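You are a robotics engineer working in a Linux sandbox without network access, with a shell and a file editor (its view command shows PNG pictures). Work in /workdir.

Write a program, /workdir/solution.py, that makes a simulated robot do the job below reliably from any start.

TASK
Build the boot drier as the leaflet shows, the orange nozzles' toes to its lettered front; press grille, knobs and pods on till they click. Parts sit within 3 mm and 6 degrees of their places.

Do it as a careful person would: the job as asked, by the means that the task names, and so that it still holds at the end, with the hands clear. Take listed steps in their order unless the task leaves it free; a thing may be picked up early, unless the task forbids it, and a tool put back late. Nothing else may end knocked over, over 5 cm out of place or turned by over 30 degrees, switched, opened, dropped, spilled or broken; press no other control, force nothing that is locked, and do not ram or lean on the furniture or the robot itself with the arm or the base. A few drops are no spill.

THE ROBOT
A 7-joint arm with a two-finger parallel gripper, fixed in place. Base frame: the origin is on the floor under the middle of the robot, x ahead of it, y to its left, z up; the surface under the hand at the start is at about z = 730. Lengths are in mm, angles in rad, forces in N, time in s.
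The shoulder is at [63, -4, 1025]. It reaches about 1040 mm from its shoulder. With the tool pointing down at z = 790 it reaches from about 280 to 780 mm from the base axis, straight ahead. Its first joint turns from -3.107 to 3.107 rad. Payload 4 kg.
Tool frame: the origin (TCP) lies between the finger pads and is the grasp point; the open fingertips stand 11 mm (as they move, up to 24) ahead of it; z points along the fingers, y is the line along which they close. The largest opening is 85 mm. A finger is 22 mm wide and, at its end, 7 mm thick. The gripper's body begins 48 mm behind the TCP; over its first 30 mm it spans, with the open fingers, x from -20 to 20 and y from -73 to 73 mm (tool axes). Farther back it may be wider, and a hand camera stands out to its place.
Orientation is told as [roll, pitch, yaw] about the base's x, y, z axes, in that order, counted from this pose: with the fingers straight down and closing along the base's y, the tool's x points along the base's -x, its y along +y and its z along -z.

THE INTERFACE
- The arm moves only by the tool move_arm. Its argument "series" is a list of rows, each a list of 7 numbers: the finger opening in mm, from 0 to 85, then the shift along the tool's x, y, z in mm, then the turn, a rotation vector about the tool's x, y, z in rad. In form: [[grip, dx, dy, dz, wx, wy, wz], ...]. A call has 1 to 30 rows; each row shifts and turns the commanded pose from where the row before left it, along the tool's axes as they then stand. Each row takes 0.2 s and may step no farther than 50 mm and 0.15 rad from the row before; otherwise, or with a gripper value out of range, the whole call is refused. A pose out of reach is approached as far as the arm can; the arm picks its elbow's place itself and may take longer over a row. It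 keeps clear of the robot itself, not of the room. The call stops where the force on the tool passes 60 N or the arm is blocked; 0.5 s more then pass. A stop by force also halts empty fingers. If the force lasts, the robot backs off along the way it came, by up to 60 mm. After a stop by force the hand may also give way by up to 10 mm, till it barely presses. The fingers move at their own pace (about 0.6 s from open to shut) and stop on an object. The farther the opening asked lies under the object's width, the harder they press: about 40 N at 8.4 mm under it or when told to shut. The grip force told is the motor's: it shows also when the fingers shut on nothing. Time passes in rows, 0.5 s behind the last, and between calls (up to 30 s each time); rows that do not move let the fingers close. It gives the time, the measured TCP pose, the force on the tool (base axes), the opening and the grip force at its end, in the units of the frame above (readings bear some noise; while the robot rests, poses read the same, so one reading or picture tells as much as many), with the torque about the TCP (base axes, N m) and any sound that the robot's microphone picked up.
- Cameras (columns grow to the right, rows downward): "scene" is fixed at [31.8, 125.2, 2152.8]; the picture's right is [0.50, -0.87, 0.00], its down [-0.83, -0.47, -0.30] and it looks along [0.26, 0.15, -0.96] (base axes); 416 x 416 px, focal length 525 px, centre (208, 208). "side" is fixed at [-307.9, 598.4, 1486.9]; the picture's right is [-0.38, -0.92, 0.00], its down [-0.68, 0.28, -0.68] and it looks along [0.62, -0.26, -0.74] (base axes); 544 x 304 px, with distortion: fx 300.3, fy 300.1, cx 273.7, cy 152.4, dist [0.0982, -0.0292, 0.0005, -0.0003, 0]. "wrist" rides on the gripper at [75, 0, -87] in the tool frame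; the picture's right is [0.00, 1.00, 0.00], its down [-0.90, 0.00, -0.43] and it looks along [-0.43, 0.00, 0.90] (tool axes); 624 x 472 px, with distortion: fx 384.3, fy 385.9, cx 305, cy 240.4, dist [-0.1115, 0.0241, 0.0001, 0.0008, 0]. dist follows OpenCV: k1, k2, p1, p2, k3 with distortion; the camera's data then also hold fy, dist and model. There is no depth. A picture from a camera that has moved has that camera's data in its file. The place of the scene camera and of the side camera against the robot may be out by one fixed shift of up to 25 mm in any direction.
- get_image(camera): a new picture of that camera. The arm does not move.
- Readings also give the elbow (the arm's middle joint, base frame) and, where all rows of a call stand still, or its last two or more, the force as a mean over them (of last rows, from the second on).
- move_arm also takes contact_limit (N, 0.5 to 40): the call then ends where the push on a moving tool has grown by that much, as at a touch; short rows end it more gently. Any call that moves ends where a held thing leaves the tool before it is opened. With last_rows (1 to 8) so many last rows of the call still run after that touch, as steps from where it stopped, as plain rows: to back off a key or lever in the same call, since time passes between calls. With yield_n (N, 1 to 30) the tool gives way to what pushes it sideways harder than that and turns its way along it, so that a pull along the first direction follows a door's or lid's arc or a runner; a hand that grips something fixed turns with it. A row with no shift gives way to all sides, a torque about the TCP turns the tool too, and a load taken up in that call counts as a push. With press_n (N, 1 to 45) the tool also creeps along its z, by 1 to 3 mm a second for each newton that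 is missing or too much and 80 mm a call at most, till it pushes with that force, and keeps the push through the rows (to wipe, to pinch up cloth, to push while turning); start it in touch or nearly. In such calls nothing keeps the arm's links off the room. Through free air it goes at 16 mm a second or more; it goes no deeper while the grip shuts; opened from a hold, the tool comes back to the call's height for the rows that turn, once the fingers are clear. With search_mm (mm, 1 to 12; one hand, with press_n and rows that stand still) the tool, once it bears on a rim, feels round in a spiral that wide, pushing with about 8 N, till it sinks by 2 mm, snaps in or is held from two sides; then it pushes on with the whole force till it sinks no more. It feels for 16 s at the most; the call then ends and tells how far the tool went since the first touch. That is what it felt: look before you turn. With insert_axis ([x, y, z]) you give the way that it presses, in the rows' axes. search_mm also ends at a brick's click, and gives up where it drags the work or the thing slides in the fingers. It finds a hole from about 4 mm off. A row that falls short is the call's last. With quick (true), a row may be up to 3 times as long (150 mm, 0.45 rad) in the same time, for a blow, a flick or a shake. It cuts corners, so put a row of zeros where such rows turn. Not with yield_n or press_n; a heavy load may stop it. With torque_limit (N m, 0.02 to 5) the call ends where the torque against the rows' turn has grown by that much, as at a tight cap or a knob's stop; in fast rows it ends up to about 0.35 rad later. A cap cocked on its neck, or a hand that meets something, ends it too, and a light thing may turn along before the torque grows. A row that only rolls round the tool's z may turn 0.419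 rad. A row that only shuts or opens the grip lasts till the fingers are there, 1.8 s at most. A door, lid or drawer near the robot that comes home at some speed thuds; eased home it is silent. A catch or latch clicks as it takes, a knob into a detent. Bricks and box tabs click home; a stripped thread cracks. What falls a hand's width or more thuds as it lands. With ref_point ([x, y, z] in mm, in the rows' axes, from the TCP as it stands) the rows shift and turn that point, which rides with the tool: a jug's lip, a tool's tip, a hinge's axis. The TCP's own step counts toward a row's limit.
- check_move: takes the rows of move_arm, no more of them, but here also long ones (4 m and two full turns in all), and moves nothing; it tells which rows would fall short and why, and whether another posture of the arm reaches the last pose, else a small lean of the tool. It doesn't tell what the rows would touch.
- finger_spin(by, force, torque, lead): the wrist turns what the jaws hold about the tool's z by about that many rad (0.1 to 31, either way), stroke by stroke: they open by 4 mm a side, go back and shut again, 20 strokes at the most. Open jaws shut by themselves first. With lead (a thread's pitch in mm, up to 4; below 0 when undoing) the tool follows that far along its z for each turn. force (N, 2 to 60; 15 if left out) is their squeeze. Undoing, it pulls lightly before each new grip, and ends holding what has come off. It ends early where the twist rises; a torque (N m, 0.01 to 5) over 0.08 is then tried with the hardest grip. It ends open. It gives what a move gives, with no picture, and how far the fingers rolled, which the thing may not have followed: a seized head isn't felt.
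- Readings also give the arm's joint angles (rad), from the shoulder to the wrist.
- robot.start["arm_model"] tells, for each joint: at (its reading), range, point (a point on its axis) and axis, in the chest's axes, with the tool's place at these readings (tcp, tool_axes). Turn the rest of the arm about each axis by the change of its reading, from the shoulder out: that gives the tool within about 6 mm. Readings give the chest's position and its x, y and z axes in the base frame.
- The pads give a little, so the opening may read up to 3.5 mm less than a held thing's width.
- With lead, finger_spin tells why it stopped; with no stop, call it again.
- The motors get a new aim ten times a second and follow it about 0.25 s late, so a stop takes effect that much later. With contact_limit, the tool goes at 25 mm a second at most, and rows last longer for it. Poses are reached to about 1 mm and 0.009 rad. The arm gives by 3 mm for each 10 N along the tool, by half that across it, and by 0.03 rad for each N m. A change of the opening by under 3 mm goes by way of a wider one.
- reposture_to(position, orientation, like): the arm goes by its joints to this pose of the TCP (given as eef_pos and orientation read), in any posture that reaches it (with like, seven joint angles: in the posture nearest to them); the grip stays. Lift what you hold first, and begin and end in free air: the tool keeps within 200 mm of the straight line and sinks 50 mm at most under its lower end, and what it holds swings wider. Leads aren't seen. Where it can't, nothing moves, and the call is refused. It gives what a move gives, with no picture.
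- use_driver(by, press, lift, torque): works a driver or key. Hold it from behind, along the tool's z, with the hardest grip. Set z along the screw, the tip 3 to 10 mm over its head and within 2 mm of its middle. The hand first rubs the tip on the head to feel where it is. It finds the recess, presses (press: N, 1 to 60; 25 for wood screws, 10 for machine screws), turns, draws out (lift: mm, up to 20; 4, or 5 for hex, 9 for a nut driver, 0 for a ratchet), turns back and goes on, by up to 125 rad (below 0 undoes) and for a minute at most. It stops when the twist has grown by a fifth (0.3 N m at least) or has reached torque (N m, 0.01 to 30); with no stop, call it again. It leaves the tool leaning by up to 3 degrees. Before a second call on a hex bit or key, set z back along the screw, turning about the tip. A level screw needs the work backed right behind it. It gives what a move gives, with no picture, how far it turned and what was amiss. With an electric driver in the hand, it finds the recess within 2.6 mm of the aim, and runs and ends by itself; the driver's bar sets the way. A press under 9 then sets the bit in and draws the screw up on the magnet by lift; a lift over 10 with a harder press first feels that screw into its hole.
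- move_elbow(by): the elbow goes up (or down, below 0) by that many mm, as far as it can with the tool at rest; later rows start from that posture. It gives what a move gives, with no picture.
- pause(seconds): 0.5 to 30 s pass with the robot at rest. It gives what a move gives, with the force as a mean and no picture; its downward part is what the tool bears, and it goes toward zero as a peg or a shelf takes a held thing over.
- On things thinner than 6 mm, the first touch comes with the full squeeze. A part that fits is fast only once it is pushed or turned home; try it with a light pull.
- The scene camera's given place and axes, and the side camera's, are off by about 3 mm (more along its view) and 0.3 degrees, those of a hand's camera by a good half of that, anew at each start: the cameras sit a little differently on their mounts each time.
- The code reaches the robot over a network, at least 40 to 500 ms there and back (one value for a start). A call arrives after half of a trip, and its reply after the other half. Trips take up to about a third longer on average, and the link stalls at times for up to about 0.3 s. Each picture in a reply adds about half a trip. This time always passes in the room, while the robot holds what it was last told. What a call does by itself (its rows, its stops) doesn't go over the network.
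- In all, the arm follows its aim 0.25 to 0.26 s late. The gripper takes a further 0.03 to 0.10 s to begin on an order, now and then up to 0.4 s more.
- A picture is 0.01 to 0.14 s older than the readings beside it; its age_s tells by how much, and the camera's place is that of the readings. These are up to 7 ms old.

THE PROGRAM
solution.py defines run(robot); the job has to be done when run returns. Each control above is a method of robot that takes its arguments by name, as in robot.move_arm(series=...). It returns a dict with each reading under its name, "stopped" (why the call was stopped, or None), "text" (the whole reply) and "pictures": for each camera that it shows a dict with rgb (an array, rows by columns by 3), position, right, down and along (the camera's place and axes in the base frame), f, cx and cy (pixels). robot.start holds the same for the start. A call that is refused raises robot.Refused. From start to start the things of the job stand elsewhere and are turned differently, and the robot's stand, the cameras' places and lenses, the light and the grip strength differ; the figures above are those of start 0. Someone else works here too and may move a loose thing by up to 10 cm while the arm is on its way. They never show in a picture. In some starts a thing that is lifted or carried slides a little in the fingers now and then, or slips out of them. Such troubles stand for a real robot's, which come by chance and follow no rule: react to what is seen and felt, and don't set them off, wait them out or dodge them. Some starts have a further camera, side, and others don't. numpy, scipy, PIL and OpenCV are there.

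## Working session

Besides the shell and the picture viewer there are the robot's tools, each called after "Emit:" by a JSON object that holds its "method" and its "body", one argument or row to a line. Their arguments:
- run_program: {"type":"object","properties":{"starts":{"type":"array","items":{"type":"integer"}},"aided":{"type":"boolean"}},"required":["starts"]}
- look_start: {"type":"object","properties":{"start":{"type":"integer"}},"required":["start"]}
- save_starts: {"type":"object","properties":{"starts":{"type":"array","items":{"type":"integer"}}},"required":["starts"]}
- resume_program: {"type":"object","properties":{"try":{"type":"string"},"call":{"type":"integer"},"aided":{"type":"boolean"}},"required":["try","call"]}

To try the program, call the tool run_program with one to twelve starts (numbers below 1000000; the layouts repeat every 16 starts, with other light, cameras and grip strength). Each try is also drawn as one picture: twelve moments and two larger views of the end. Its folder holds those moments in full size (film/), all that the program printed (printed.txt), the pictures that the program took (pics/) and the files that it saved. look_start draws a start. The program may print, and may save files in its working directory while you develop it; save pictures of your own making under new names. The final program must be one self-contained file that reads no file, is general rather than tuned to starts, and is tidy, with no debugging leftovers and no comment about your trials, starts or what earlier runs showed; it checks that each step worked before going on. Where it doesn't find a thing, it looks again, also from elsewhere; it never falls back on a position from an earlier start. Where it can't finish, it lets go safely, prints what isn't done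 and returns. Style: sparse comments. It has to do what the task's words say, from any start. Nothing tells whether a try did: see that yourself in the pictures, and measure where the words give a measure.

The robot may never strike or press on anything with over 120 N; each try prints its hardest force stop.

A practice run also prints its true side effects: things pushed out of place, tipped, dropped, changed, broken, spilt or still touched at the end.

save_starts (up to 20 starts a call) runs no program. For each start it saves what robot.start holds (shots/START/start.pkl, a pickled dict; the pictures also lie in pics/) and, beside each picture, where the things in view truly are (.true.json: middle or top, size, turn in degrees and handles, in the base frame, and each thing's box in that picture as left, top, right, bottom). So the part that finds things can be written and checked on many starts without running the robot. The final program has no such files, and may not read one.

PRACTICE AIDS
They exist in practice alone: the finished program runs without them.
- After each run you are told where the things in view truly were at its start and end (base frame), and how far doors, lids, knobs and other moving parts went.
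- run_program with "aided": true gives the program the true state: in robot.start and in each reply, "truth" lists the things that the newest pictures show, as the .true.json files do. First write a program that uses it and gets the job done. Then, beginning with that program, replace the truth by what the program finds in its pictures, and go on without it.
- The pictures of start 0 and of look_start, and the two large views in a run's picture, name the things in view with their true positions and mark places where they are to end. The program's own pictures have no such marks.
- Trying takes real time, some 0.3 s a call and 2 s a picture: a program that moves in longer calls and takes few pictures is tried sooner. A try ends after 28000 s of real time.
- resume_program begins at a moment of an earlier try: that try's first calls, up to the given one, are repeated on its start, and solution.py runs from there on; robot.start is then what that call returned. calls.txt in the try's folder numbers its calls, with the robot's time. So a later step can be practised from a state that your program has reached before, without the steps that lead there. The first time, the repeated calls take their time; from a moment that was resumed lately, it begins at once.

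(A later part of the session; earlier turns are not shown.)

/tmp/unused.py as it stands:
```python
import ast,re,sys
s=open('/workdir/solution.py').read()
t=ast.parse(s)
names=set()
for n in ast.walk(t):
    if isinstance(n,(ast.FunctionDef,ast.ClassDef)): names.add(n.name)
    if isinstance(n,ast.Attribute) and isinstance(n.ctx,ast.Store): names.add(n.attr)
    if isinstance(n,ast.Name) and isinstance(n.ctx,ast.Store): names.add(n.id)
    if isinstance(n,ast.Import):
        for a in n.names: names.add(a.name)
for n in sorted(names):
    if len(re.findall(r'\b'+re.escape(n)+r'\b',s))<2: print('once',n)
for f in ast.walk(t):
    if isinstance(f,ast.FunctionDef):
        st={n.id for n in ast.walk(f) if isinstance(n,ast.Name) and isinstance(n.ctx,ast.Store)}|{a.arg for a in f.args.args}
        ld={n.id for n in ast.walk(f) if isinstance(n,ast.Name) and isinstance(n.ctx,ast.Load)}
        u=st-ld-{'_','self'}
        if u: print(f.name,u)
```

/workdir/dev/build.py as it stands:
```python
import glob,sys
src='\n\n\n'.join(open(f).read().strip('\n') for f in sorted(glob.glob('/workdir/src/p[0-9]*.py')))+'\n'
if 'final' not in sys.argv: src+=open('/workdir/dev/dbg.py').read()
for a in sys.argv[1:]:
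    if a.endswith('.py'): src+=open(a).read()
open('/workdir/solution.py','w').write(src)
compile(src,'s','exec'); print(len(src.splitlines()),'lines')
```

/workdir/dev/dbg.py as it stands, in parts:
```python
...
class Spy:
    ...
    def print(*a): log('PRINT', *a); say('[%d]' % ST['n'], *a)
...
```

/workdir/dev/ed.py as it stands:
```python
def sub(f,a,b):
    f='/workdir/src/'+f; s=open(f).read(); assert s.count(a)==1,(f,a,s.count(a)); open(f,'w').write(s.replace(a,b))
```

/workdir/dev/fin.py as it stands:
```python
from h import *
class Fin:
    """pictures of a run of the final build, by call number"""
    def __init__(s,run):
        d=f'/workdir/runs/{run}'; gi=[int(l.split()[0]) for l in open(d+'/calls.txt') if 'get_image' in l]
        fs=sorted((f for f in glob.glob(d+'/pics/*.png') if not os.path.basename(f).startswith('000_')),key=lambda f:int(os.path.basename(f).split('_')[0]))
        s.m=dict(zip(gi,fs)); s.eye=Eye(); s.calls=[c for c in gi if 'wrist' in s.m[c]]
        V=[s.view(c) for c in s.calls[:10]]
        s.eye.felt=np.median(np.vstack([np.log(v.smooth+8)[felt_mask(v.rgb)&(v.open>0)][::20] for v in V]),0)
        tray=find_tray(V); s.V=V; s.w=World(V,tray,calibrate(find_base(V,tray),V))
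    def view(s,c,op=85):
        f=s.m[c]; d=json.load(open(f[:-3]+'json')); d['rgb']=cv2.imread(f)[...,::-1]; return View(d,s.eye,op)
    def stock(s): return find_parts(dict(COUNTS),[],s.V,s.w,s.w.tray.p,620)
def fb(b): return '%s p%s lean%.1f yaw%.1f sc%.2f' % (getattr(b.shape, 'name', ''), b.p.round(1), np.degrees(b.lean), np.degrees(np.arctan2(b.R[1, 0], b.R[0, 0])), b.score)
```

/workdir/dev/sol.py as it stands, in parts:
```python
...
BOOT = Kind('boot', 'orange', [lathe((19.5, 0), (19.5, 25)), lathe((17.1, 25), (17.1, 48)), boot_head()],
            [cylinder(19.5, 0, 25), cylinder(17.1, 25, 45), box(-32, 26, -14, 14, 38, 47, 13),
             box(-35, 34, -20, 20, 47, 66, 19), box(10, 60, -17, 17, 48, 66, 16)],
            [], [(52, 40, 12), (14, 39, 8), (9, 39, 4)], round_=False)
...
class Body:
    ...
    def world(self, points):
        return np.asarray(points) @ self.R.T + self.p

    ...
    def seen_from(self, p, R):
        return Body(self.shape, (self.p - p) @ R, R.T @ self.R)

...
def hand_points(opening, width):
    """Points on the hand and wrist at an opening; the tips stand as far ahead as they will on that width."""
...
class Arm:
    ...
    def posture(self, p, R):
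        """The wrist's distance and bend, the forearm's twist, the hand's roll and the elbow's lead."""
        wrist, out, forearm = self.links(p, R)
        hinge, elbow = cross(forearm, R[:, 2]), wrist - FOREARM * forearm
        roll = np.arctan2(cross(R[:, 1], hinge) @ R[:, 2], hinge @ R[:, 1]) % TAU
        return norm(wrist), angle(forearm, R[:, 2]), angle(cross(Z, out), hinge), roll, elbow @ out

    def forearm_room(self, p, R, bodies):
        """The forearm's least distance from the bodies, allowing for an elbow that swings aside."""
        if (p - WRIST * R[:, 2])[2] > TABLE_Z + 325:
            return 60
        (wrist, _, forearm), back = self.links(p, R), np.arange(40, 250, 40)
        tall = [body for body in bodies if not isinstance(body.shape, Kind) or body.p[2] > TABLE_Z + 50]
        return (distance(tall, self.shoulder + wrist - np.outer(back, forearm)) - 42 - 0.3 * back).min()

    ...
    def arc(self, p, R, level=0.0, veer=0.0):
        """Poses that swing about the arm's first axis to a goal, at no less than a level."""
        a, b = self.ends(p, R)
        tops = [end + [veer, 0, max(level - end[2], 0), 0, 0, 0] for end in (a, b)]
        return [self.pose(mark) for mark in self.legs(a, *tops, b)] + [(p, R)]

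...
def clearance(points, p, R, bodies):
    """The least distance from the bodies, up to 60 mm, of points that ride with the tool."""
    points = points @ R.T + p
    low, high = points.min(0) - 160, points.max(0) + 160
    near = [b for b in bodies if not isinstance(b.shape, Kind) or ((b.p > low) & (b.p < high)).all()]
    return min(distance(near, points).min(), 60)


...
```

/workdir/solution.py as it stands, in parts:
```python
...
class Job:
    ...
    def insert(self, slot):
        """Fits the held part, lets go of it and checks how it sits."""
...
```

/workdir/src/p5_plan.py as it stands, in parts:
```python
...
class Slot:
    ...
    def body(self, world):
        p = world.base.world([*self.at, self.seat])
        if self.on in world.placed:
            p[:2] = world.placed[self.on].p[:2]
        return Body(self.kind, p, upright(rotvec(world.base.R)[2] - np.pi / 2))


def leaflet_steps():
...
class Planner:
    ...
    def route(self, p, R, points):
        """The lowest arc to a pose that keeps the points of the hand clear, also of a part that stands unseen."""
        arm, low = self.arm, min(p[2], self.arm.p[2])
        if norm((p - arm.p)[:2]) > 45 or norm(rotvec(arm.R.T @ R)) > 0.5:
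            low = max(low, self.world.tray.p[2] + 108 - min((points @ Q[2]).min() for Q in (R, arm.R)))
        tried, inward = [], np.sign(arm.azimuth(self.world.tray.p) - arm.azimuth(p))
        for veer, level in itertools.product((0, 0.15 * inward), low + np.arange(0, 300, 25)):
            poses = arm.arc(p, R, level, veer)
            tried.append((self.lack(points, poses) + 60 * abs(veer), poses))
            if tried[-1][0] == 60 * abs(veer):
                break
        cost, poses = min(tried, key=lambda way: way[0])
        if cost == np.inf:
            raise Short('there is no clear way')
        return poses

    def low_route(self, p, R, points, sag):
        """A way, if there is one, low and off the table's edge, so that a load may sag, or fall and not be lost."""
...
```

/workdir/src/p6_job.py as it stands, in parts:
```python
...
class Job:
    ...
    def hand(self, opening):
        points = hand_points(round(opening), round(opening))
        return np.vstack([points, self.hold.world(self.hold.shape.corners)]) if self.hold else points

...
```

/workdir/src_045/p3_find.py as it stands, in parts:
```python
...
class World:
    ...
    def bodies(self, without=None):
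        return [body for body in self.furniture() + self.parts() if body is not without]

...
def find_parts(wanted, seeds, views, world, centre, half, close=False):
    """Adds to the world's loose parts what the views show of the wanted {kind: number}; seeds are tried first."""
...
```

View /workdir/v/a.png

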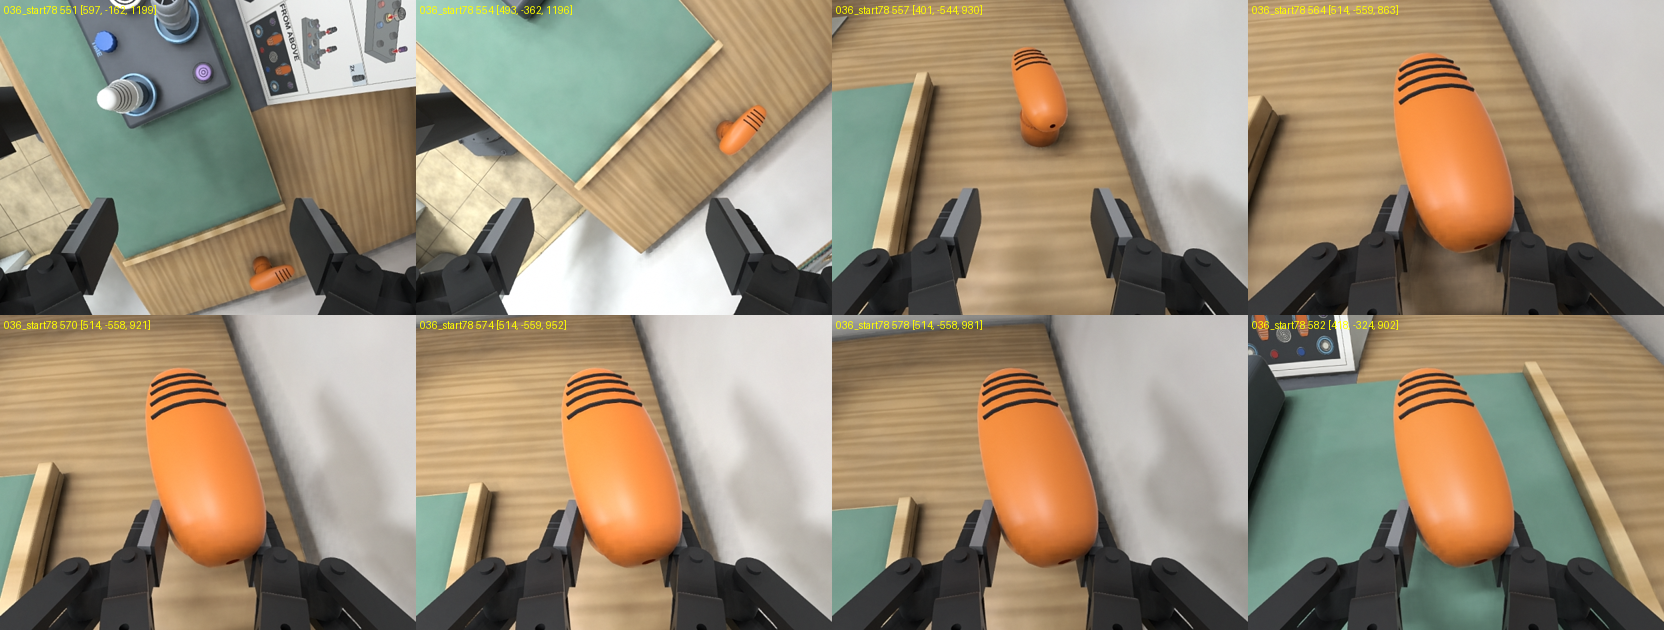

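```bash
cd /workdir && grep -n "^def find_table" -A32 src/p3_find.py; cat > dev/t82.py <<'EOF'
from fin import *
F=Fin('036_start78'); w=F.w; steps=leaflet_steps()
for s in steps[:-1]: w.placed[s]=s.body(w)
V=[F.view(c) for c in (548,551,554,557)]
part=find_parts({BOOT:1},[],V,w,np.array([600,-550,730.]),200)[0]; print(fb(part)); w.loose=[]
v=F.view(564,38); hold=part.seen_from(*v.hand)
arm=Arm.__new__(Arm); arm.shoulder=np.array([63,-4,1025.]); pl=Planner(arm,w)
pts=np.vstack([hand_points(38,38),hold.world(BOOT.corners)])
goal=F.view(582,38).hand
for up in (0,30,60,90,120):
    arm.p,arm.R=v.hand[0]+up*Z,v.hand[1]; arm.roll=arm.posture(arm.p,arm.R)[3]
    print(up,'clear',clearance(pts,arm.p,arm.R,w.bodies()),'fore',arm.forearm_room(arm.p,arm.R,w.bodies()), arm.R[:,2])
    try: print('  route',len(pl.route(*goal,pts)), 'low', pl.low_route(*goal,pts,10) is not None)
    except Trouble as e: print('  ',e)
arm.p=v.hand[0]+30*Z
for veer in (0,0.15):
  for p,R in arm.arc(*goal,950,veer): print(veer,p.round(),round(clearance(pts,p,R,w.bodies())),round(arm.forearm_room(p,R,w.bodies())))
EOF
cd dev && python t82.py
```

```text
96:def find_table(views, tray):
97-    """The table, closed in by a wall wherever its wood ends beside or behind the tray."""
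98-    steps, (a, b, _) = np.arange(20, 700, 4.0), tray.shape.solids[0][1]
99-
100-    def end(start, way, across):
101-        cells = tray.world(np.add(start, np.multiply.outer(steps, way))[:, None] + np.multiply.outer(*across))
102-        wood, count = plan_view(views, 'wood', cells[..., :2], tray.p[2] - TRAY_HEIGHT)
103-        ended = ((wood > 0.5) | (count == 0)).mean(1) < 0.15
104-        return steps[ended.argmax()] if ended.any() else steps[-1]
105-
106-    left, right = (a + end(side * a * X, side * X, (np.linspace(-b, b, 30), Y)) for side in (-1, 1))
107-    rear = b + end(b * Y, Y, (np.linspace(-a, a, 60), X))
108-    solids = [box(-left, right, -b - 60, rear, -90, 0)]
109-    for gap, low in ((0, -90), (62, 235)):  # higher up, fittings may stand out from a wall
110-        solids += [box(-left, right, rear - gap, 3000, low, 2000), box(-3000, gap - left, -900, 900, low, 2000),
111-                   box(right - gap, 3000, -900, 900, low, 2000)]
112-    return Body(Shape([], solids), tray.p - Z * TRAY_HEIGHT, tray.R)
113-
114-
115-class World:
116-    def __init__(self, views, tray, base):
117-        self.tray, self.base = Body(tray.shape, [*tray.p[:2], base.p[2] - BASE_HEIGHT], tray.R), base
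118-        self.table, self.leaflet = find_table(views, self.tray), find_leaflet(views, self.tray)
119-        self.loose, self.placed, self.ghosts = [], {}, []
120-
121-    def move_base(self, base):
122-        for slot, part in self.placed.items():
123-            self.placed[slot] = part.seen_from(self.base.p, self.base.R).carried(base.p, base.R)
124-        self.base = base
125-
126-    def furniture(self):
127-        return [body for body in (self.table, self.tray, self.base, self.leaflet) if body]
128-
boot p[ 571.3 -564.9  730.7] lean0.0 yaw8.9 sc1.00
0 clear -0.036937310933808476 fore 28.193225223536984 [ 0.86 -0.1  -0.49]
  route 61 low False
30 clear 14.593595263535494 fore 25.47540711021179 [ 0.86 -0.1  -0.49]
  route 61 low False
60 clear 3.1674467007367184 fore 26.677813238718954 [ 0.86 -0.1  -0.49]
  route 61 low False
90 clear -9.490372787784509 fore 27.97528138010398 [ 0.86 -0.1  -0.49]
  route 60 low False
120 clear -13.992865722487522 fore 29.341600015266522 [ 0.86 -0.1  -0.49]
  route 60 low False
0 [ 552. -564.  826.] -8 27
0 [ 552. -564.  868.] -14 29
0 [ 552. -564.  909.] -14 60
0 [ 552. -564.  950.] -31 60
0 [ 552. -564.  950.] -31 60
0 [ 550. -559.  950.] -27 60
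0 [ 549. -554.  950.] -26 60
0 [ 548. -549.  950.] -31 60
0 [ 546. -543.  950.] -35 60
0 [ 545. -538.  950.] -37 60
0 [ 544. -533.  950.] -37 60
0 [ 542. -528.  950.] -36 60
0 [ 541. -523.  950.] -33 60
0 [ 539. -518.  950.] -25 60
0 [ 538. -513.  950.] -18 60
0 [ 536. -508.  950.] -12 60
0 [ 535. -503.  950.] -5 60
0 [ 533. -499.  950.] -4 60
0 [ 531. -494.  950.] -2 60
0 [ 530. -489.  950.] 1 60
0 [ 528. -484.  950.] 6 60
0 [ 526. -479.  950.] 13 60
0 [ 525. -474.  950.] 22 60
0 [ 523. -469.  950.] 35 60
0 [ 521. -464.  950.] 47 60
0 [ 519. -460.  950.] 60 60
0 [ 517. -455.  950.] 60 60
0 [ 516. -450.  950.] 60 60
0 [ 514. -445.  950.] 60 60
0 [ 512. -441.  950.] 60 60
0 [ 510. -436.  950.] 60 60
0 [ 508. -431.  950.] 60 60
0 [ 506. -427.  950.] 60 60
0 [ 504. -422.  950.] 60 60
0 [ 502. -417.  950.] 60 60
0 [ 500. -413.  950.] 60 60
0 [ 497. -408.  950.] 60 60
0 [ 495. -403.  950.] 60 60
0 [ 493. -399.  950.] 60 60
0 [ 491. -394.  950.] 60 60
0 [ 489. -390.  950.] 60 60
0 [ 487. -385.  950.] 60 60
0 [ 484. -381.  950.] 60 60
0 [ 482. -376.  950.] 60 60
0 [ 480. -372.  950.] 60 60
0 [ 477. -367.  950.] 60 60
0 [ 475. -363.  950.] 60 60
0 [ 473. -359.  950.] 60 60
0 [ 470. -354.  950.] 60 60
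0 [ 468. -350.  950.] 60 60
0 [ 465. -345.  950.] 60 60
0 [ 463. -341.  950.] 60 60
0 [ 460. -337.  950.] 60 60
0 [ 458. -333.  950.] 60 60
0 [ 455. -328.  950.] 60 60
0 [ 455. -328.  950.] 60 60
0 [ 455. -328.  911.] 60 60
0 [ 455. -328.  872.] 60 205
0 [ 455. -328.  833.] 60 180
0 [ 455. -328.  794.] 26 158
0 [ 455. -328.  794.] 26 158
0 [ 455. -328.  794.] 26 158
0.15 [ 568. -549.  818.] 4 33
0.15 [ 584. -534.  851.] 15 42
0.15 [ 600. -518.  884.] 22 51
0.15 [ 615. -501.  917.] 23 60
0.15 [ 630. -484.  950.] 37 60
0.15 [ 630. -484.  950.] 37 60
0.15 [ 628. -480.  950.] 41 60
0.15 [ 626. -475.  950.] 45 60
0.15 [ 624. -470.  950.] 41 60
0.15 [ 622. -465.  950.] 37 60
0.15 [ 620. -460.  950.] 34 60
0.15 [ 617. -456.  950.] 32 60
0.15 [ 615. -451.  950.] 32 60
0.15 [ 613. -446.  950.] 33 60
0.15 [ 611. -441.  950.] 37 60
0.15 [ 609. -437.  950.] 41 60
0.15 [ 606. -432.  950.] 48 60
0.15 [ 604. -427.  950.] 56 60
0.15 [ 602. -423.  950.] 60 60
0.15 [ 599. -418.  950.] 60 60
0.15 [ 597. -414.  950.] 60 60
0.15 [ 595. -409.  950.] 60 60
0.15 [ 592. -404.  950.] 60 60
0.15 [ 590. -400.  950.] 60 60
0.15 [ 587. -395.  950.] 60 60
0.15 [ 585. -391.  950.] 60 60
0.15 [ 582. -386.  950.] 60 60
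0.15 [ 580. -382.  950.] 60 60
0.15 [ 577. -378.  950.] 60 60
0.15 [ 575. -373.  950.] 60 60
0.15 [ 572. -369.  950.] 60 60
0.15 [ 569. -364.  950.] 60 60
0.15 [ 567. -360.  950.] 60 60
0.15 [ 564. -356.  950.] 60 60
0.15 [ 561. -351.  950.] 60 60
0.15 [ 559. -347.  950.] 60 60
0.15 [ 556. -343.  950.] 60 60
0.15 [ 553. -339.  950.] 60 60
0.15 [ 550. -334.  950.] 60 60
0.15 [ 547. -330.  950.] 60 60
0.15 [ 545. -326.  950.] 60 60
0.15 [ 542. -322.  950.] 60 60
0.15 [ 539. -318.  950.] 60 60
0.15 [ 536. -314.  950.] 60 60
0.15 [ 533. -309.  950.] 60 60
0.15 [ 530. -305.  950.] 60 60
0.15 [ 527. -301.  950.] 60 60
0.15 [ 524. -297.  950.] 60 60
0.15 [ 521. -293.  950.] 60 60
0.15 [ 518. -289.  950.] 60 60
0.15 [ 515. -285.  950.] 60 60
0.15 [ 512. -281.  950.] 60 60
0.15 [ 509. -278.  950.] 60 60
0.15 [ 506. -274.  950.] 60 60
0.15 [ 503. -270.  950.] 60 60
0.15 [ 499. -266.  950.] 60 60
0.15 [ 499. -266.  950.] 60 60
0.15 [ 491. -279.  919.] 60 60
0.15 [ 483. -292.  887.] 60 227
0.15 [ 474. -304.  856.] 60 202
0.15 [ 465. -316.  825.] 58 179
0.15 [ 455. -328.  794.] 26 158
0.15 [ 455. -328.  794.] 26 158
0.15 [ 455. -328.  794.] 26 158
```

```bash
cd /workdir && python - <<'EOF'
import sys; sys.path.insert(0,'dev')
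from ed import sub
sub('p5_plan.py', "itertools.product((0, 0.15 * inward), low", "itertools.product(inward * np.array([0, 0.15, 0.3]), low")
EOF
(cd dev && python t82.py | head -12); python dev/build.py final; awk 'length>120' solution.py; python /tmp/unused.py; grep -n "#" solution.py | grep -v "^[0-9]*:# ---" | cut -c1-170; grep -n "open(\|pickle\|truth" solution.py; head -24 solution.py
```

```text
boot p[ 571.3 -564.9  730.7] lean0.0 yaw8.9 sc1.00
0 clear -0.036937310933808476 fore 28.193225223536984 [ 0.86 -0.1  -0.49]
  route 61 low False
30 clear 14.593595263535494 fore 25.47540711021179 [ 0.86 -0.1  -0.49]
  route 61 low False
60 clear 3.1674467007367184 fore 26.677813238718954 [ 0.86 -0.1  -0.49]
  route 61 low False
90 clear -9.490372787784509 fore 27.97528138010398 [ 0.86 -0.1  -0.49]
  route 60 low False
120 clear -13.992865722487522 fore 29.341600015266522 [ 0.86 -0.1  -0.49]
  route 60 low False
0 [ 552. -564.  826.] -8 27
1988 lines
once numpy
142:# The base's frame: origin on its top in the middle of the filter ring, the lettered front toward -y.
146:# Studs as (radius, height, radius of the top, bore, place).
210:# The light strips on the sides of the fully open fingers.
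249:# Hues as (log R/G, log B/G) against the tray's felt; neutral things differ by their log brightness against it.
647:    for gap, low in ((0, -90), (62, 235)):  # higher up, fittings may stand out from a wall
840:            if everywhere:  # a part makes no blob on a floor of its own colour
914:        return hold  # it was hidden, so there is nothing to compare
1237:    if kind.round and kind.height < 76:  # by its two ends, also off its axis
1285:        if cost < np.inf:  # the camera should see the part, before and in the grip
1565:    # ---- looking
1717:    # ---- handling
1833:        shift[:2] *= max(0.4, 1 - 0.6 / (norm(shift[:2]) + 1e-6))  # a small error is mostly the arm's scatter
1840:            slack = 0 if kind.clicks else 4  # loose fits may sink home by themselves
"""Builds the boot drier: surveys the table with the wrist camera, then picks, fits and checks each part."""
import collections
import contextlib
import copy
import functools
import itertools

import cv2
import numpy as np
from scipy import ndimage
from scipy.spatial.transform import Rotation

X, Y, Z = np.eye(3)
TAU = 2 * np.pi


def turn(vector):
    return Rotation.from_rotvec(vector).as_matrix()


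def rotvec(R):
    return Rotation.from_matrix(R).as_rotvec()
```

```bash
cd /workdir && cp -r src src_047 && cp solution.py dev/final_047.py
```

```text
(no output)
```

Emit:
{"method": "run_program", "body": {
  "starts": [84,85,86,87,88,89,90,91,92,93,94,95]
}}

```text
start 84: the program ran to its end; ended at 917 s after 583 calls; force stops 0; side effects: none; picture: runs/047_start84/film.png
truly, at the start (base frame, mm): black riser pipe middle [334.0, 672.0, 789.0], turned -45.0 degrees; drip cup middle [230.0, 450.0, 750.0], turned -144.0 degrees; black riser pipe middle [235.0, 771.0, 789.0], turned -45.0 degrees; drip cup middle [53.0, 583.0, 750.0], turned -45.0 degrees; grey extension pipe middle [284.0, 721.0, 779.0], turned -45.0 degrees; boot nozzle middle [138.0, 678.0, 775.0], turned -45.0 degrees; cone nozzle middle [226.0, 657.0, 783.0], turned -45.0 degrees; black riser pipe middle [531.0, 148.0, 789.0], turned 138.0 degrees; drip cup middle [444.0, 263.0, 750.0], turned 41.0 degrees; black riser pipe middle [558.0, 224.0, 789.0], turned 161.0 degrees; drip cup middle [559.0, 73.0, 750.0], turned 77.0 degrees; grey extension pipe middle [670.0, 202.0, 779.0], turned -64.0 degrees; boot nozzle middle [685.0, 131.0, 775.0], turned -45.0 degrees; cone nozzle middle [622.0, 260.0, 783.0], turned 162.0 degrees; air filter middle [337.0, 379.0, 751.0], turned 22.0 degrees; scent pod middle [168.0, 419.0, 758.0], turned -162.0 degrees
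truly, at the end (base frame, mm): black riser pipe middle [547.0, 441.0, 844.0], turned 31.0 degrees; drip cup middle [547.0, 441.0, 831.0], turned 28.0 degrees; black riser pipe middle [527.0, 329.0, 844.0], turned -7.0 degrees; drip cup middle [527.0, 328.0, 831.0], turned 82.0 degrees; grey extension pipe middle [448.0, 539.0, 909.0], turned -150.0 degrees; boot nozzle middle [440.0, 530.0, 960.0], turned -45.0 degrees; cone nozzle middle [527.0, 330.0, 913.0], turned 83.0 degrees; black riser pipe middle [336.0, 520.0, 844.0], turned -5.0 degrees; drip cup middle [447.0, 539.0, 831.0], turned 79.0 degrees; black riser pipe middle [448.0, 539.0, 844.0], turned 64.0 degrees; drip cup middle [337.0, 520.0, 831.0], turned -51.0 degrees; grey extension pipe middle [548.0, 440.0, 909.0], turned 139.0 degrees; boot nozzle middle [540.0, 432.0, 960.0], turned -45.0 degrees; cone nozzle middle [337.0, 520.0, 913.0], turned 35.0 degrees; air filter middle [464.0, 456.0, 806.0], turned 165.0 degrees; scent pod middle [399.0, 597.0, 813.0], turned -162.0 degrees
front left riser: it is on, but some other part has been moved
The boot drier is built.

start 85: the program ran to its end; ended at 1286 s after 617 calls; force stops 0; side effects: none; picture: runs/047_start85/film.png
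truly, at the start (base frame, mm): black riser pipe middle [542.0, 184.0, 789.0], turned 167.0 degrees; drip cup middle [254.0, 164.0, 750.0], turned 143.0 degrees; black riser pipe middle [561.0, 329.0, 789.0], turned -90.0 degrees; drip cup middle [269.0, 23.0, 750.0], turned -62.0 degrees; grey extension pipe middle [561.0, 259.0, 779.0], turned -90.0 degrees; boot nozzle middle [427.0, 332.0, 775.0], turned -90.0 degrees; cone nozzle middle [474.0, 255.0, 783.0], turned -90.0 degrees; black riser pipe middle [575.0, -415.0, 789.0], turned -76.0 degrees; drip cup middle [373.0, -531.0, 738.0], turned 150.0 degrees; black riser pipe middle [549.0, -522.0, 777.0], turned -68.0 degrees; drip cup middle [335.0, -224.0, 750.0], turned -104.0 degrees; grey extension pipe middle [344.0, -365.0, 779.0], turned -126.0 degrees; boot nozzle middle [468.0, -448.0, 775.0], turned 163.0 degrees; cone nozzle middle [474.0, -365.0, 783.0], turned -90.0 degrees; air filter middle [360.0, 76.0, 751.0], turned 89.0 degrees; scent pod middle [450.0, 193.0, 758.0], turned 103.0 degrees
truly, at the end (base frame, mm): black riser pipe middle [548.0, 15.0, 844.0], turned -36.0 degrees; drip cup middle [455.0, 79.0, 831.0], turned 36.0 degrees; black riser pipe middle [455.0, 79.0, 844.0], turned 60.0 degrees; drip cup middle [548.0, -124.0, 831.0], turned 50.0 degrees; grey extension pipe middle [548.0, 15.0, 909.0], turned 38.0 degrees; boot nozzle middle [535.0, 15.0, 960.0], turned -90.0 degrees; cone nozzle middle [455.0, -189.0, 913.0], turned 23.0 degrees; black riser pipe middle [548.0, -124.0, 844.0], turned -174.0 degrees; drip cup middle [456.0, -190.0, 831.0], turned -39.0 degrees; black riser pipe middle [455.0, -189.0, 844.0], turned 94.0 degrees; drip cup middle [547.0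, 14.0, 831.0], turned 83.0 degrees; grey extension pipe middle [547.0, -124.0, 909.0], turned 137.0 degrees; boot nozzle middle [535.0, -125.0, 960.0], turned -90.0 degrees; cone nozzle middle [455.0, 79.0, 913.0], turned 127.0 degrees; air filter middle [500.0, -56.0, 806.0], turned 127.0 degrees; scent pod middle [555.0, 90.0, 813.0], turned -69.0 degrees
The boot drier is built.

start 86: the program ran to its end; ended at 1022 s after 599 calls; force stops 0; side effects: none; picture: runs/047_start86/film.png
truly, at the start (base frame, mm): black riser pipe middle [334.0, 601.0, 789.0], turned -45.0 degrees; drip cup middle [188.0, 412.0, 750.0], turned -158.0 degrees; black riser pipe middle [235.0, 700.0, 789.0], turned -45.0 degrees; drip cup middle [53.0, 513.0, 750.0], turned -45.0 degrees; grey extension pipe middle [266.0, 528.0, 779.0], turned 37.0 degrees; boot nozzle middle [138.0, 607.0, 775.0], turned -45.0 degrees; cone nozzle middle [226.0, 586.0, 783.0], turned -45.0 degrees; black riser pipe middle [757.0, 137.0, 789.0], turned -21.0 degrees; drip cup middle [337.0, 212.0, 750.0], turned -164.0 degrees; black riser pipe middle [503.0, 100.0, 789.0], turned -57.0 degrees; drip cup middle [561.0, 62.0, 750.0], turned 140.0 degrees; grey extension pipe middle [846.0, 107.0, 767.0], turned -6.0 degrees; boot nozzle middle [747.0, 27.0, 763.0], turned -124.0 degrees; cone nozzle middle [689.0, 111.0, 783.0], turned -94.0 degrees; air filter middle [231.0, 477.0, 751.0], turned 83.0 degrees; scent pod middle [252.0, 360.0, 758.0], turned 50.0 degrees
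truly, at the end (base frame, mm): black riser pipe middle [448.0, 469.0, 844.0], turned -112.0 degrees; drip cup middle [547.0, 371.0, 831.0], turned 45.0 degrees; black riser pipe middle [527.0, 258.0, 844.0], turned 8.0 degrees; drip cup middle [528.0, 257.0, 831.0], turned 65.0 degrees; grey extension pipe middle [449.0, 468.0, 909.0], turned 165.0 degrees; boot nozzle middle [440.0, 460.0, 960.0], turned -45.0 degrees; cone nozzle middle [337.0, 449.0, 913.0], turned 113.0 degrees; black riser pipe middle [337.0, 449.0, 844.0], turned -179.0 degrees; drip cup middle [449.0, 469.0, 831.0], turned -172.0 degrees; black riser pipe middle [547.0, 370.0, 844.0], turned -154.0 degrees; drip cup middle [337.0, 449.0, 831.0], turned 17.0 degrees; grey extension pipe middle [547.0, 371.0, 909.0], turned 144.0 degrees; boot nozzle middle [538.0, 362.0, 960.0], turned -45.0 degrees; cone nozzle middle [528.0, 258.0, 913.0], turned -69.0 degrees; air filter middle [463.0, 385.0, 806.0], turned 136.0 degrees; scent pod middle [400.0, 527.0, 813.0], turned -93.0 degrees
right cone: it slipped out of the fingers
The boot drier is built.

start 87: the program ran to its end; ended at 1151 s after 661 calls; force stops 0; side effects: none; picture: runs/047_start87/film.png
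truly, at the start (base frame, mm): black riser pipe middle [204.0, 443.0, 789.0], turned 120.0 degrees; drip cup middle [264.0, 368.0, 750.0], turned -140.0 degrees; black riser pipe middle [301.0, 650.0, 789.0], turned 34.0 degrees; drip cup middle [53.0, 583.0, 750.0], turned -45.0 degrees; grey extension pipe middle [284.0, 721.0, 779.0], turned -45.0 degrees; boot nozzle middle [138.0, 678.0, 775.0], turned -45.0 degrees; cone nozzle middle [226.0, 657.0, 783.0], turned -45.0 degrees; black riser pipe middle [472.0, 158.0, 789.0], turned -128.0 degrees; drip cup middle [357.0, 285.0, 750.0], turned 11.0 degrees; black riser pipe middle [826.0, 154.0, 777.0], turned -42.0 degrees; drip cup middle [570.0, 154.0, 750.0], turned -51.0 degrees; grey extension pipe middle [851.0, 317.0, 749.0], turned -45.0 degrees; boot nozzle middle [740.0, 80.0, 763.0], turned -89.0 degrees; cone nozzle middle [646.0, 219.0, 783.0], turned 120.0 degrees; air filter middle [199.0, 523.0, 751.0], turned 138.0 degrees; scent pod middle [275.0, 607.0, 758.0], turned -45.0 degrees
truly, at the end (base frame, mm): black riser pipe middle [546.0, 441.0, 844.0], turned -38.0 degrees; drip cup middle [546.0, 441.0, 831.0], turned 33.0 degrees; black riser pipe middle [448.0, 540.0, 844.0], turned -109.0 degrees; drip cup middle [526.0, 329.0, 831.0], turned 83.0 degrees; grey extension pipe middle [448.0, 540.0, 909.0], turned -172.0 degrees; boot nozzle middle [440.0, 532.0, 960.0], turned -45.0 degrees; cone nozzle middle [527.0, 329.0, 913.0], turned 83.0 degrees; black riser pipe middle [336.0, 520.0, 844.0], turned 90.0 degrees; drip cup middle [448.0, 540.0, 831.0], turned -176.0 degrees; black riser pipe middle [527.0, 329.0, 844.0], turned 55.0 degrees; drip cup middle [337.0, 520.0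, 831.0], turned 167.0 degrees; grey extension pipe middle [547.0, 441.0, 909.0], turned -159.0 degrees; boot nozzle middle [539.0, 433.0, 960.0], turned -45.0 degrees; cone nozzle middle [337.0, 520.0, 913.0], turned -38.0 degrees; air filter middle [463.0, 457.0, 806.0], turned 161.0 degrees; scent pod middle [605.0, 392.0, 813.0], turned 22.0 degrees
blue knob: the fingers missed the blue knob
The boot drier is built.

start 88: the program ran to its end; ended at 1050 s after 650 calls; force stops 0; side effects: none; picture: runs/047_start88/film.png
truly, at the start (base frame, mm): black riser pipe middle [298.0, 636.0, 789.0], turned -45.0 degrees; drip cup middle [103.0, 400.0, 750.0], turned 114.0 degrees; black riser pipe middle [199.0, 735.0, 789.0], turned -45.0 degrees; drip cup middle [18.0, 548.0, 750.0], turned -45.0 degrees; grey extension pipe middle [252.0, 565.0, 779.0], turned -35.0 degrees; boot nozzle middle [103.0, 642.0, 775.0], turned -45.0 degrees; cone nozzle middle [190.0, 622.0, 783.0], turned -45.0 degrees; black riser pipe middle [590.0, 247.0, 789.0], turned 122.0 degrees; drip cup middle [334.0, 195.0, 750.0], turned -135.0 degrees; black riser pipe middle [785.0, 115.0, 777.0], turned 101.0 degrees; drip cup middle [524.0, 52.0, 750.0], turned 90.0 degrees; grey extension pipe middle [833.0, 262.0, 748.0], turned 142.0 degrees; boot nozzle middle [650.0, 96.0, 775.0], turned -45.0 degrees; cone nozzle middle [629.0, 183.0, 783.0], turned -45.0 degrees; air filter middle [196.0, 456.0, 751.0], turned 140.0 degrees; scent pod middle [311.0, 352.0, 758.0], turned -114.0 degrees
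truly, at the end (base frame, mm): black riser pipe middle [511.0, 405.0, 844.0], turned 157.0 degrees; drip cup middle [510.0, 405.0, 831.0], turned -58.0 degrees; black riser pipe middle [300.0, 484.0, 844.0], turned -172.0 degrees; drip cup middle [490.0, 293.0, 831.0], turned -97.0 degrees; grey extension pipe middle [412.0, 505.0, 909.0], turned 107.0 degrees; boot nozzle middle [501.0, 398.0, 960.0], turned -45.0 degrees; cone nozzle middle [491.0, 293.0, 913.0], turned 67.0 degrees; black riser pipe middle [412.0, 504.0, 844.0], turned -21.0 degrees; drip cup middle [411.0, 504.0, 831.0], turned 7.0 degrees; black riser pipe middle [491.0, 293.0, 844.0], turned -161.0 degrees; drip cup middle [300.0, 485.0, 831.0], turned -38.0 degrees; grey extension pipe middle [510.0, 406.0, 909.0], turned -67.0 degrees; boot nozzle middle [403.0, 496.0, 960.0], turned -45.0 degrees; cone nozzle middle [301.0, 484.0, 913.0], turned 157.0 degrees; air filter middle [428.0, 420.0, 806.0], turned 178.0 degrees; scent pod middle [364.0, 562.0, 813.0], turned 141.0 degrees
The boot drier is built.

start 89: the program ran to its end; ended at 945 s after 542 calls; force stops 0; side effects: none; picture: runs/047_start89/film.png
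truly, at the start (base frame, mm): black riser pipe middle [168.0, 482.0, 789.0], turned 41.0 degrees; drip cup middle [226.0, 627.0, 750.0], turned 146.0 degrees; black riser pipe middle [164.0, 771.0, 789.0], turned -45.0 degrees; drip cup middle [-18.0, 583.0, 750.0], turned -45.0 degrees; grey extension pipe middle [214.0, 721.0, 779.0], turned -45.0 degrees; boot nozzle middle [68.0, 678.0, 775.0], turned -45.0 degrees; cone nozzle middle [155.0, 657.0, 783.0], turned -45.0 degrees; black riser pipe middle [726.0, 268.0, 789.0], turned -100.0 degrees; drip cup middle [248.0, 322.0, 750.0], turned 69.0 degrees; black riser pipe middle [513.0, 66.0, 789.0], turned 123.0 degrees; drip cup middle [742.0, 138.0, 738.0], turned -9.0 degrees; grey extension pipe middle [690.0, 351.0, 767.0], turned -6.0 degrees; boot nozzle middle [614.0, 131.0, 775.0], turned -45.0 degrees; cone nozzle middle [592.0, 227.0, 783.0], turned 166.0 degrees; air filter middle [140.0, 549.0, 751.0], turned -45.0 degrees; scent pod middle [214.0, 418.0, 758.0], turned -42.0 degrees
truly, at the end (base frame, mm): black riser pipe middle [377.0, 539.0, 844.0], turned -133.0 degrees; drip cup middle [476.0, 441.0, 831.0], turned -26.0 degrees; black riser pipe middle [265.0, 520.0, 844.0], turned -157.0 degrees; drip cup middle [265.0, 519.0, 831.0], turned 128.0 degrees; grey extension pipe middle [476.0, 440.0, 909.0], turned 38.0 degrees; boot nozzle middle [467.0, 431.0, 960.0], turned -45.0 degrees; cone nozzle middle [456.0, 329.0, 913.0], turned 68.0 degrees; black riser pipe middle [476.0, 441.0, 844.0], turned 12.0 degrees; drip cup middle [377.0, 538.0, 831.0], turned -118.0 degrees; black riser pipe middle [456.0, 329.0, 844.0], turned -35.0 degrees; drip cup middle [456.0, 329.0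, 831.0], turned 163.0 degrees; grey extension pipe middle [377.0, 539.0, 909.0], turned -111.0 degrees; boot nozzle middle [369.0, 530.0, 960.0], turned -45.0 degrees; cone nozzle middle [265.0, 520.0, 913.0], turned 9.0 degrees; air filter middle [393.0, 455.0, 806.0], turned -120.0 degrees; scent pod middle [329.0, 598.0, 813.0], turned -117.0 degrees
The boot drier is built.

start 90: the program ran to its end; ended at 1421 s after 813 calls; force stops 0; side effects: none; picture: runs/047_start90/film.png
truly, at the start (base frame, mm): black riser pipe middle [333.0, 261.0, 789.0], turned 178.0 degrees; drip cup middle [330.0, 121.0, 750.0], turned -60.0 degrees; black riser pipe middle [611.0, 479.0, 789.0], turned -90.0 degrees; drip cup middle [350.0, 475.0, 750.0], turned -90.0 degrees; grey extension pipe middle [611.0, 409.0, 779.0], turned -90.0 degrees; boot nozzle middle [477.0, 482.0, 775.0], turned -90.0 degrees; cone nozzle middle [524.0, 405.0, 783.0], turned -90.0 degrees; black riser pipe middle [731.0, -168.0, 748.0], turned 86.0 degrees; drip cup middle [388.0, -376.0, 738.0], turned 99.0 degrees; black riser pipe middle [408.0, -155.0, 789.0], turned 14.0 degrees; drip cup middle [315.0, -77.0, 750.0], turned -81.0 degrees; grey extension pipe middle [472.0, -436.0, 749.0], turned 174.0 degrees; boot nozzle middle [489.0, -279.0, 775.0], turned 83.0 degrees; cone nozzle middle [524.0, -215.0, 783.0], turned -90.0 degrees; air filter middle [544.0, 339.0, 751.0], turned 166.0 degrees; scent pod middle [411.0, 254.0, 758.0], turned -35.0 degrees
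truly, at the end (base frame, mm): black riser pipe middle [598.0, 165.0, 844.0], turned 88.0 degrees; drip cup middle [599.0, 164.0, 831.0], turned 149.0 degrees; black riser pipe middle [505.0, 230.0, 844.0], turned 158.0 degrees; drip cup middle [505.0, 230.0, 831.0], turned 82.0 degrees; grey extension pipe middle [599.0, 165.0, 909.0], turned 75.0 degrees; boot nozzle middle [585.0, 26.0, 960.0], turned -90.0 degrees; cone nozzle middle [505.0, -40.0, 913.0], turned 38.0 degrees; black riser pipe middle [504.0, -40.0, 844.0], turned 26.0 degrees; drip cup middle [504.0, -40.0, 831.0], turned -89.0 degrees; black riser pipe middle [598.0, 25.0, 844.0], turned -143.0 degrees; drip cup middle [599.0, 25.0, 831.0], turned 46.0 degrees; grey extension pipe middle [598.0, 26.0, 909.0], turned -132.0 degrees; boot nozzle middle [587.0, 165.0, 960.0], turned -90.0 degrees; cone nozzle middle [505.0, 230.0, 913.0], turned 142.0 degrees; air filter middle [550.0, 94.0, 806.0], turned 121.0 degrees; scent pod middle [605.0, 240.0, 813.0], turned -169.0 degrees
filter: the fingers missed the filter
right extension: it slipped out of the fingers
The boot drier is built.

start 91: the program ran to its end; ended at 939 s after 536 calls; force stops 0; side effects: none; picture: runs/047_start91/film.png
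truly, at the start (base frame, mm): black riser pipe middle [474.0, 360.0, 789.0], turned 85.0 degrees; drip cup middle [350.0, 27.0, 750.0], turned -159.0 degrees; black riser pipe middle [611.0, 499.0, 789.0], turned -90.0 degrees; drip cup middle [350.0, 495.0, 750.0], turned -90.0 degrees; grey extension pipe middle [611.0, 429.0, 779.0], turned -90.0 degrees; boot nozzle middle [477.0, 502.0, 775.0], turned -90.0 degrees; cone nozzle middle [524.0, 425.0, 783.0], turned -90.0 degrees; black riser pipe middle [604.0, -362.0, 777.0], turned 12.0 degrees; drip cup middle [609.0, -240.0, 750.0], turned -17.0 degrees; black riser pipe middle [469.0, -363.0, 777.0], turned -21.0 degrees; drip cup middle [378.0, -211.0, 750.0], turned -22.0 degrees; grey extension pipe middle [665.0, -363.0, 767.0], turned 165.0 degrees; boot nozzle middle [477.0, -271.0, 775.0], turned -90.0 degrees; cone nozzle middle [524.0, -195.0, 783.0], turned -90.0 degrees; air filter middle [352.0, 250.0, 751.0], turned 27.0 degrees; scent pod middle [556.0, 335.0, 758.0], turned 25.0 degrees
truly, at the end (base frame, mm): black riser pipe middle [598.0, 185.0, 844.0], turned -154.0 degrees; drip cup middle [599.0, 185.0, 831.0], turned 74.0 degrees; black riser pipe middle [598.0, 45.0, 844.0], turned -22.0 degrees; drip cup middle [505.0, -20.0, 831.0], turned 38.0 degrees; grey extension pipe middle [599.0, 185.0, 909.0], turned 75.0 degrees; boot nozzle middle [586.0, 44.0, 960.0], turned -90.0 degrees; cone nozzle middle [505.0, 250.0, 913.0], turned 67.0 degrees; black riser pipe middle [505.0, 250.0, 844.0], turned -100.0 degrees; drip cup middle [598.0, 45.0, 831.0], turned -159.0 degrees; black riser pipe middle [505.0, -20.0, 844.0], turned 166.0 degrees; drip cup middle [504.0, 250.0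, 831.0], turned -104.0 degrees; grey extension pipe middle [598.0, 45.0, 909.0], turned 68.0 degrees; boot nozzle middle [587.0, 185.0, 960.0], turned -90.0 degrees; cone nozzle middle [506.0, -19.0, 913.0], turned 98.0 degrees; air filter middle [550.0, 115.0, 806.0], turned 65.0 degrees; scent pod middle [605.0, 260.0, 813.0], turned -125.0 degrees
The boot drier is built.

start 92: the program ran to its end; ended at 993 s after 564 calls; force stops 0; side effects: none; picture: runs/047_start92/film.png
truly, at the start (base frame, mm): black riser pipe middle [633.0, 335.0, 789.0], turned 146.0 degrees; drip cup middle [353.0, 39.0, 750.0], turned 3.0 degrees; black riser pipe middle [611.0, 479.0, 789.0], turned -90.0 degrees; drip cup middle [378.0, 253.0, 750.0], turned 93.0 degrees; grey extension pipe middle [611.0, 409.0, 779.0], turned -90.0 degrees; boot nozzle middle [477.0, 482.0, 775.0], turned -90.0 degrees; cone nozzle middle [524.0, 405.0, 783.0], turned -90.0 degrees; black riser pipe middle [628.0, -157.0, 789.0], turned -165.0 degrees; drip cup middle [305.0, -189.0, 750.0], turned -114.0 degrees; black riser pipe middle [584.0, -256.0, 789.0], turned 88.0 degrees; drip cup middle [493.0, -288.0, 750.0], turned -80.0 degrees; grey extension pipe middle [341.0, -35.0, 779.0], turned -59.0 degrees; boot nozzle middle [465.0, -386.0, 763.0], turned -62.0 degrees; cone nozzle middle [524.0, -215.0, 783.0], turned -90.0 degrees; air filter middle [416.0, 329.0, 751.0], turned 135.0 degrees; scent pod middle [348.0, 114.0, 758.0], turned -176.0 degrees
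truly, at the end (base frame, mm): black riser pipe middle [598.0, 165.0, 844.0], turned -94.0 degrees; drip cup middle [598.0, 164.0, 831.0], turned -139.0 degrees; black riser pipe middle [506.0, -39.0, 844.0], turned -68.0 degrees; drip cup middle [598.0, 26.0, 831.0], turned -110.0 degrees; grey extension pipe middle [598.0, 26.0, 909.0], turned 83.0 degrees; boot nozzle middle [587.0, 165.0, 960.0], turned -90.0 degrees; cone nozzle middle [505.0, -39.0, 913.0], turned 22.0 degrees; black riser pipe middle [598.0, 26.0, 844.0], turned 52.0 degrees; drip cup middle [505.0, 229.0, 831.0], turned -151.0 degrees; black riser pipe middle [505.0, 230.0, 844.0], turned -54.0 degrees; drip cup middle [506.0, -39.0, 831.0], turned -87.0 degrees; grey extension pipe middle [598.0, 165.0, 909.0], turned 151.0 degrees; boot nozzle middle [586.0, 26.0, 960.0], turned -90.0 degrees; cone nozzle middle [506.0, 230.0, 913.0], turned 127.0 degrees; air filter middle [550.0, 96.0, 806.0], turned 150.0 degrees; scent pod middle [605.0, 240.0, 813.0], turned 79.0 degrees
The boot drier is built.

start 93: the program ran to its end; ended at 988 s after 623 calls; force stops 0; side effects: none; picture: runs/047_start93/film.png
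truly, at the start (base frame, mm): black riser pipe middle [310.0, 613.0, 789.0], turned 60.0 degrees; drip cup middle [180.0, 427.0, 750.0], turned -141.0 degrees; black riser pipe middle [199.0, 735.0, 789.0], turned -45.0 degrees; drip cup middle [18.0, 548.0, 750.0], turned -45.0 degrees; grey extension pipe middle [257.0, 407.0, 779.0], turned -140.0 degrees; boot nozzle middle [103.0, 642.0, 775.0], turned -45.0 degrees; cone nozzle middle [190.0, 622.0, 783.0], turned -45.0 degrees; black riser pipe middle [467.0, 65.0, 789.0], turned 131.0 degrees; drip cup middle [550.0, 216.0, 750.0], turned -154.0 degrees; black riser pipe middle [820.0, 235.0, 777.0], turned -28.0 degrees; drip cup middle [544.0, 38.0, 750.0], turned 81.0 degrees; grey extension pipe middle [646.0, 93.0, 779.0], turned -38.0 degrees; boot nozzle middle [732.0, 153.0, 775.0], turned 144.0 degrees; cone nozzle middle [688.0, 214.0, 783.0], turned 33.0 degrees; air filter middle [219.0, 524.0, 751.0], turned -163.0 degrees; scent pod middle [275.0, 576.0, 758.0], turned 124.0 degrees
truly, at the end (base frame, mm): black riser pipe middle [413.0, 504.0, 844.0], turned 8.0 degrees; drip cup middle [512.0, 406.0, 831.0], turned 31.0 degrees; black riser pipe middle [300.0, 485.0, 844.0], turned -172.0 degrees; drip cup middle [492.0, 295.0, 831.0], turned -98.0 degrees; grey extension pipe middle [413.0, 505.0, 909.0], turned -43.0 degrees; boot nozzle middle [405.0, 496.0, 960.0], turned -45.0 degrees; cone nozzle middle [301.0, 485.0, 913.0], turned 113.0 degrees; black riser pipe middle [511.0, 406.0, 844.0], turned 34.0 degrees; drip cup middle [413.0, 505.0, 831.0], turned 168.0 degrees; black riser pipe middle [492.0, 294.0, 844.0], turned 70.0 degrees; drip cup middle [300.0, 484.0,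 831.0], turned -47.0 degrees; grey extension pipe middle [511.0, 406.0, 909.0], turned -136.0 degrees; boot nozzle middle [503.0, 397.0, 960.0], turned -45.0 degrees; cone nozzle middle [492.0, 294.0, 913.0], turned -154.0 degrees; air filter middle [427.0, 421.0, 806.0], turned -80.0 degrees; scent pod middle [364.0, 562.0, 813.0], turned -138.0 degrees
The boot drier is built.

start 94: the program ran to its end; ended at 906 s after 589 calls; force stops 0; side effects: none; picture: runs/047_start94/film.png
truly, at the start (base frame, mm): black riser pipe middle [611.0, 239.0, 789.0], turned -90.0 degrees; drip cup middle [340.0, 50.0, 750.0], turned -1.0 degrees; black riser pipe middle [611.0, 379.0, 789.0], turned -90.0 degrees; drip cup middle [325.0, 127.0, 750.0], turned 94.0 degrees; grey extension pipe middle [611.0, 309.0, 779.0], turned -90.0 degrees; boot nozzle middle [477.0, 382.0, 775.0], turned -90.0 degrees; cone nozzle middle [524.0, 305.0, 783.0], turned -90.0 degrees; black riser pipe middle [422.0, -31.0, 789.0], turned -109.0 degrees; drip cup middle [382.0, -166.0, 750.0], turned 28.0 degrees; black riser pipe middle [394.0, -482.0, 777.0], turned -167.0 degrees; drip cup middle [309.0, -476.0, 738.0], turned -90.0 degrees; grey extension pipe middle [464.0, -314.0, 779.0], turned 116.0 degrees; boot nozzle middle [573.0, -469.0, 763.0], turned 106.0 degrees; cone nozzle middle [547.0, -322.0, 783.0], turned 63.0 degrees; air filter middle [425.0, 171.0, 751.0], turned 77.0 degrees; scent pod middle [542.0, 252.0, 758.0], turned -163.0 degrees
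truly, at the end (base frame, mm): black riser pipe middle [598.0, -75.0, 844.0], turned 113.0 degrees; drip cup middle [597.0, 64.0, 831.0], turned -173.0 degrees; black riser pipe middle [505.0, 130.0, 844.0], turned 53.0 degrees; drip cup middle [506.0, 129.0, 831.0], turned -4.0 degrees; grey extension pipe middle [597.0, 65.0, 909.0], turned 22.0 degrees; boot nozzle middle [586.0, 64.0, 960.0], turned -90.0 degrees; cone nozzle middle [505.0, 129.0, 913.0], turned 68.0 degrees; black riser pipe middle [597.0, 65.0, 844.0], turned 108.0 degrees; drip cup middle [598.0, -75.0, 831.0], turned -83.0 degrees; black riser pipe middle [505.0, -140.0, 844.0], turned 36.0 degrees; drip cup middle [504.0, -139.0, 831.0], turned 112.0 degrees; grey extension pipe middle [598.0, -76.0, 909.0], turned 18.0 degrees; boot nozzle middle [586.0, -75.0, 960.0], turned -90.0 degrees; cone nozzle middle [505.0, -139.0, 913.0], turned -109.0 degrees; air filter middle [550.0, -4.0, 806.0], turned 110.0 degrees; scent pod middle [605.0, 140.0, 813.0], turned -29.0 degrees
filter: it slipped out of the fingers
The boot drier is built.

start 95: the program ran to its end; ended at 2013 s after 1026 calls; force stops 0; side effects: none; picture: runs/047_start95/film.png
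truly, at the start (base frame, mm): black riser pipe middle [585.0, 319.0, 789.0], turned -134.0 degrees; drip cup middle [304.0, 57.0, 750.0], turned 136.0 degrees; black riser pipe middle [561.0, 479.0, 789.0], turned -90.0 degrees; drip cup middle [300.0, 475.0, 750.0], turned -90.0 degrees; grey extension pipe middle [561.0, 409.0, 779.0], turned -90.0 degrees; boot nozzle middle [427.0, 481.0, 775.0], turned -90.0 degrees; cone nozzle middle [477.0, 307.0, 783.0], turned 89.0 degrees; black riser pipe middle [691.0, -252.0, 748.0], turned 93.0 degrees; drip cup middle [278.0, -101.0, 750.0], turned -120.0 degrees; black riser pipe middle [529.0, -370.0, 777.0], turned 97.0 degrees; drip cup middle [328.0, -300.0, 750.0], turned 96.0 degrees; grey extension pipe middle [645.0, -171.0, 767.0], turned -86.0 degrees; boot nozzle middle [449.0, -371.0, 763.0], turned 168.0 degrees; cone nozzle middle [474.0, -215.0, 783.0], turned -90.0 degrees; air filter middle [285.0, 210.0, 751.0], turned -22.0 degrees; scent pod middle [352.0, 313.0, 758.0], turned 91.0 degrees
truly, at the end (base frame, mm): black riser pipe middle [548.0, 165.0, 844.0], turned -14.0 degrees; drip cup middle [549.0, 164.0, 831.0], turned 77.0 degrees; black riser pipe middle [548.0, 26.0, 844.0], turned 67.0 degrees; drip cup middle [456.0, -40.0, 831.0], turned -94.0 degrees; grey extension pipe middle [549.0, 26.0, 909.0], turned 52.0 degrees; boot nozzle middle [537.0, 165.0, 960.0], turned -90.0 degrees; cone nozzle middle [455.0, 229.0, 913.0], turned -69.0 degrees; black riser pipe middle [455.0, -40.0, 844.0], turned -68.0 degrees; drip cup middle [548.0, 26.0, 831.0], turned 32.0 degrees; black riser pipe middle [455.0, 229.0, 844.0], turned -30.0 degrees; drip cup middle [455.0, 230.0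, 831.0], turned 119.0 degrees; grey extension pipe middle [548.0, 165.0, 909.0], turned 139.0 degrees; boot nozzle middle [537.0, 26.0, 960.0], turned -90.0 degrees; cone nozzle middle [456.0, -41.0, 913.0], turned 98.0 degrees; air filter middle [501.0, 94.0, 806.0], turned -115.0 degrees; scent pod middle [555.0, 240.0, 813.0], turned -29.0 degrees
filter: it slipped out of the fingers
filter: it slipped out of the fingers
front right riser: it slipped out of the fingers
rear left cup: the fingers missed the cup
The boot drier is built.
```

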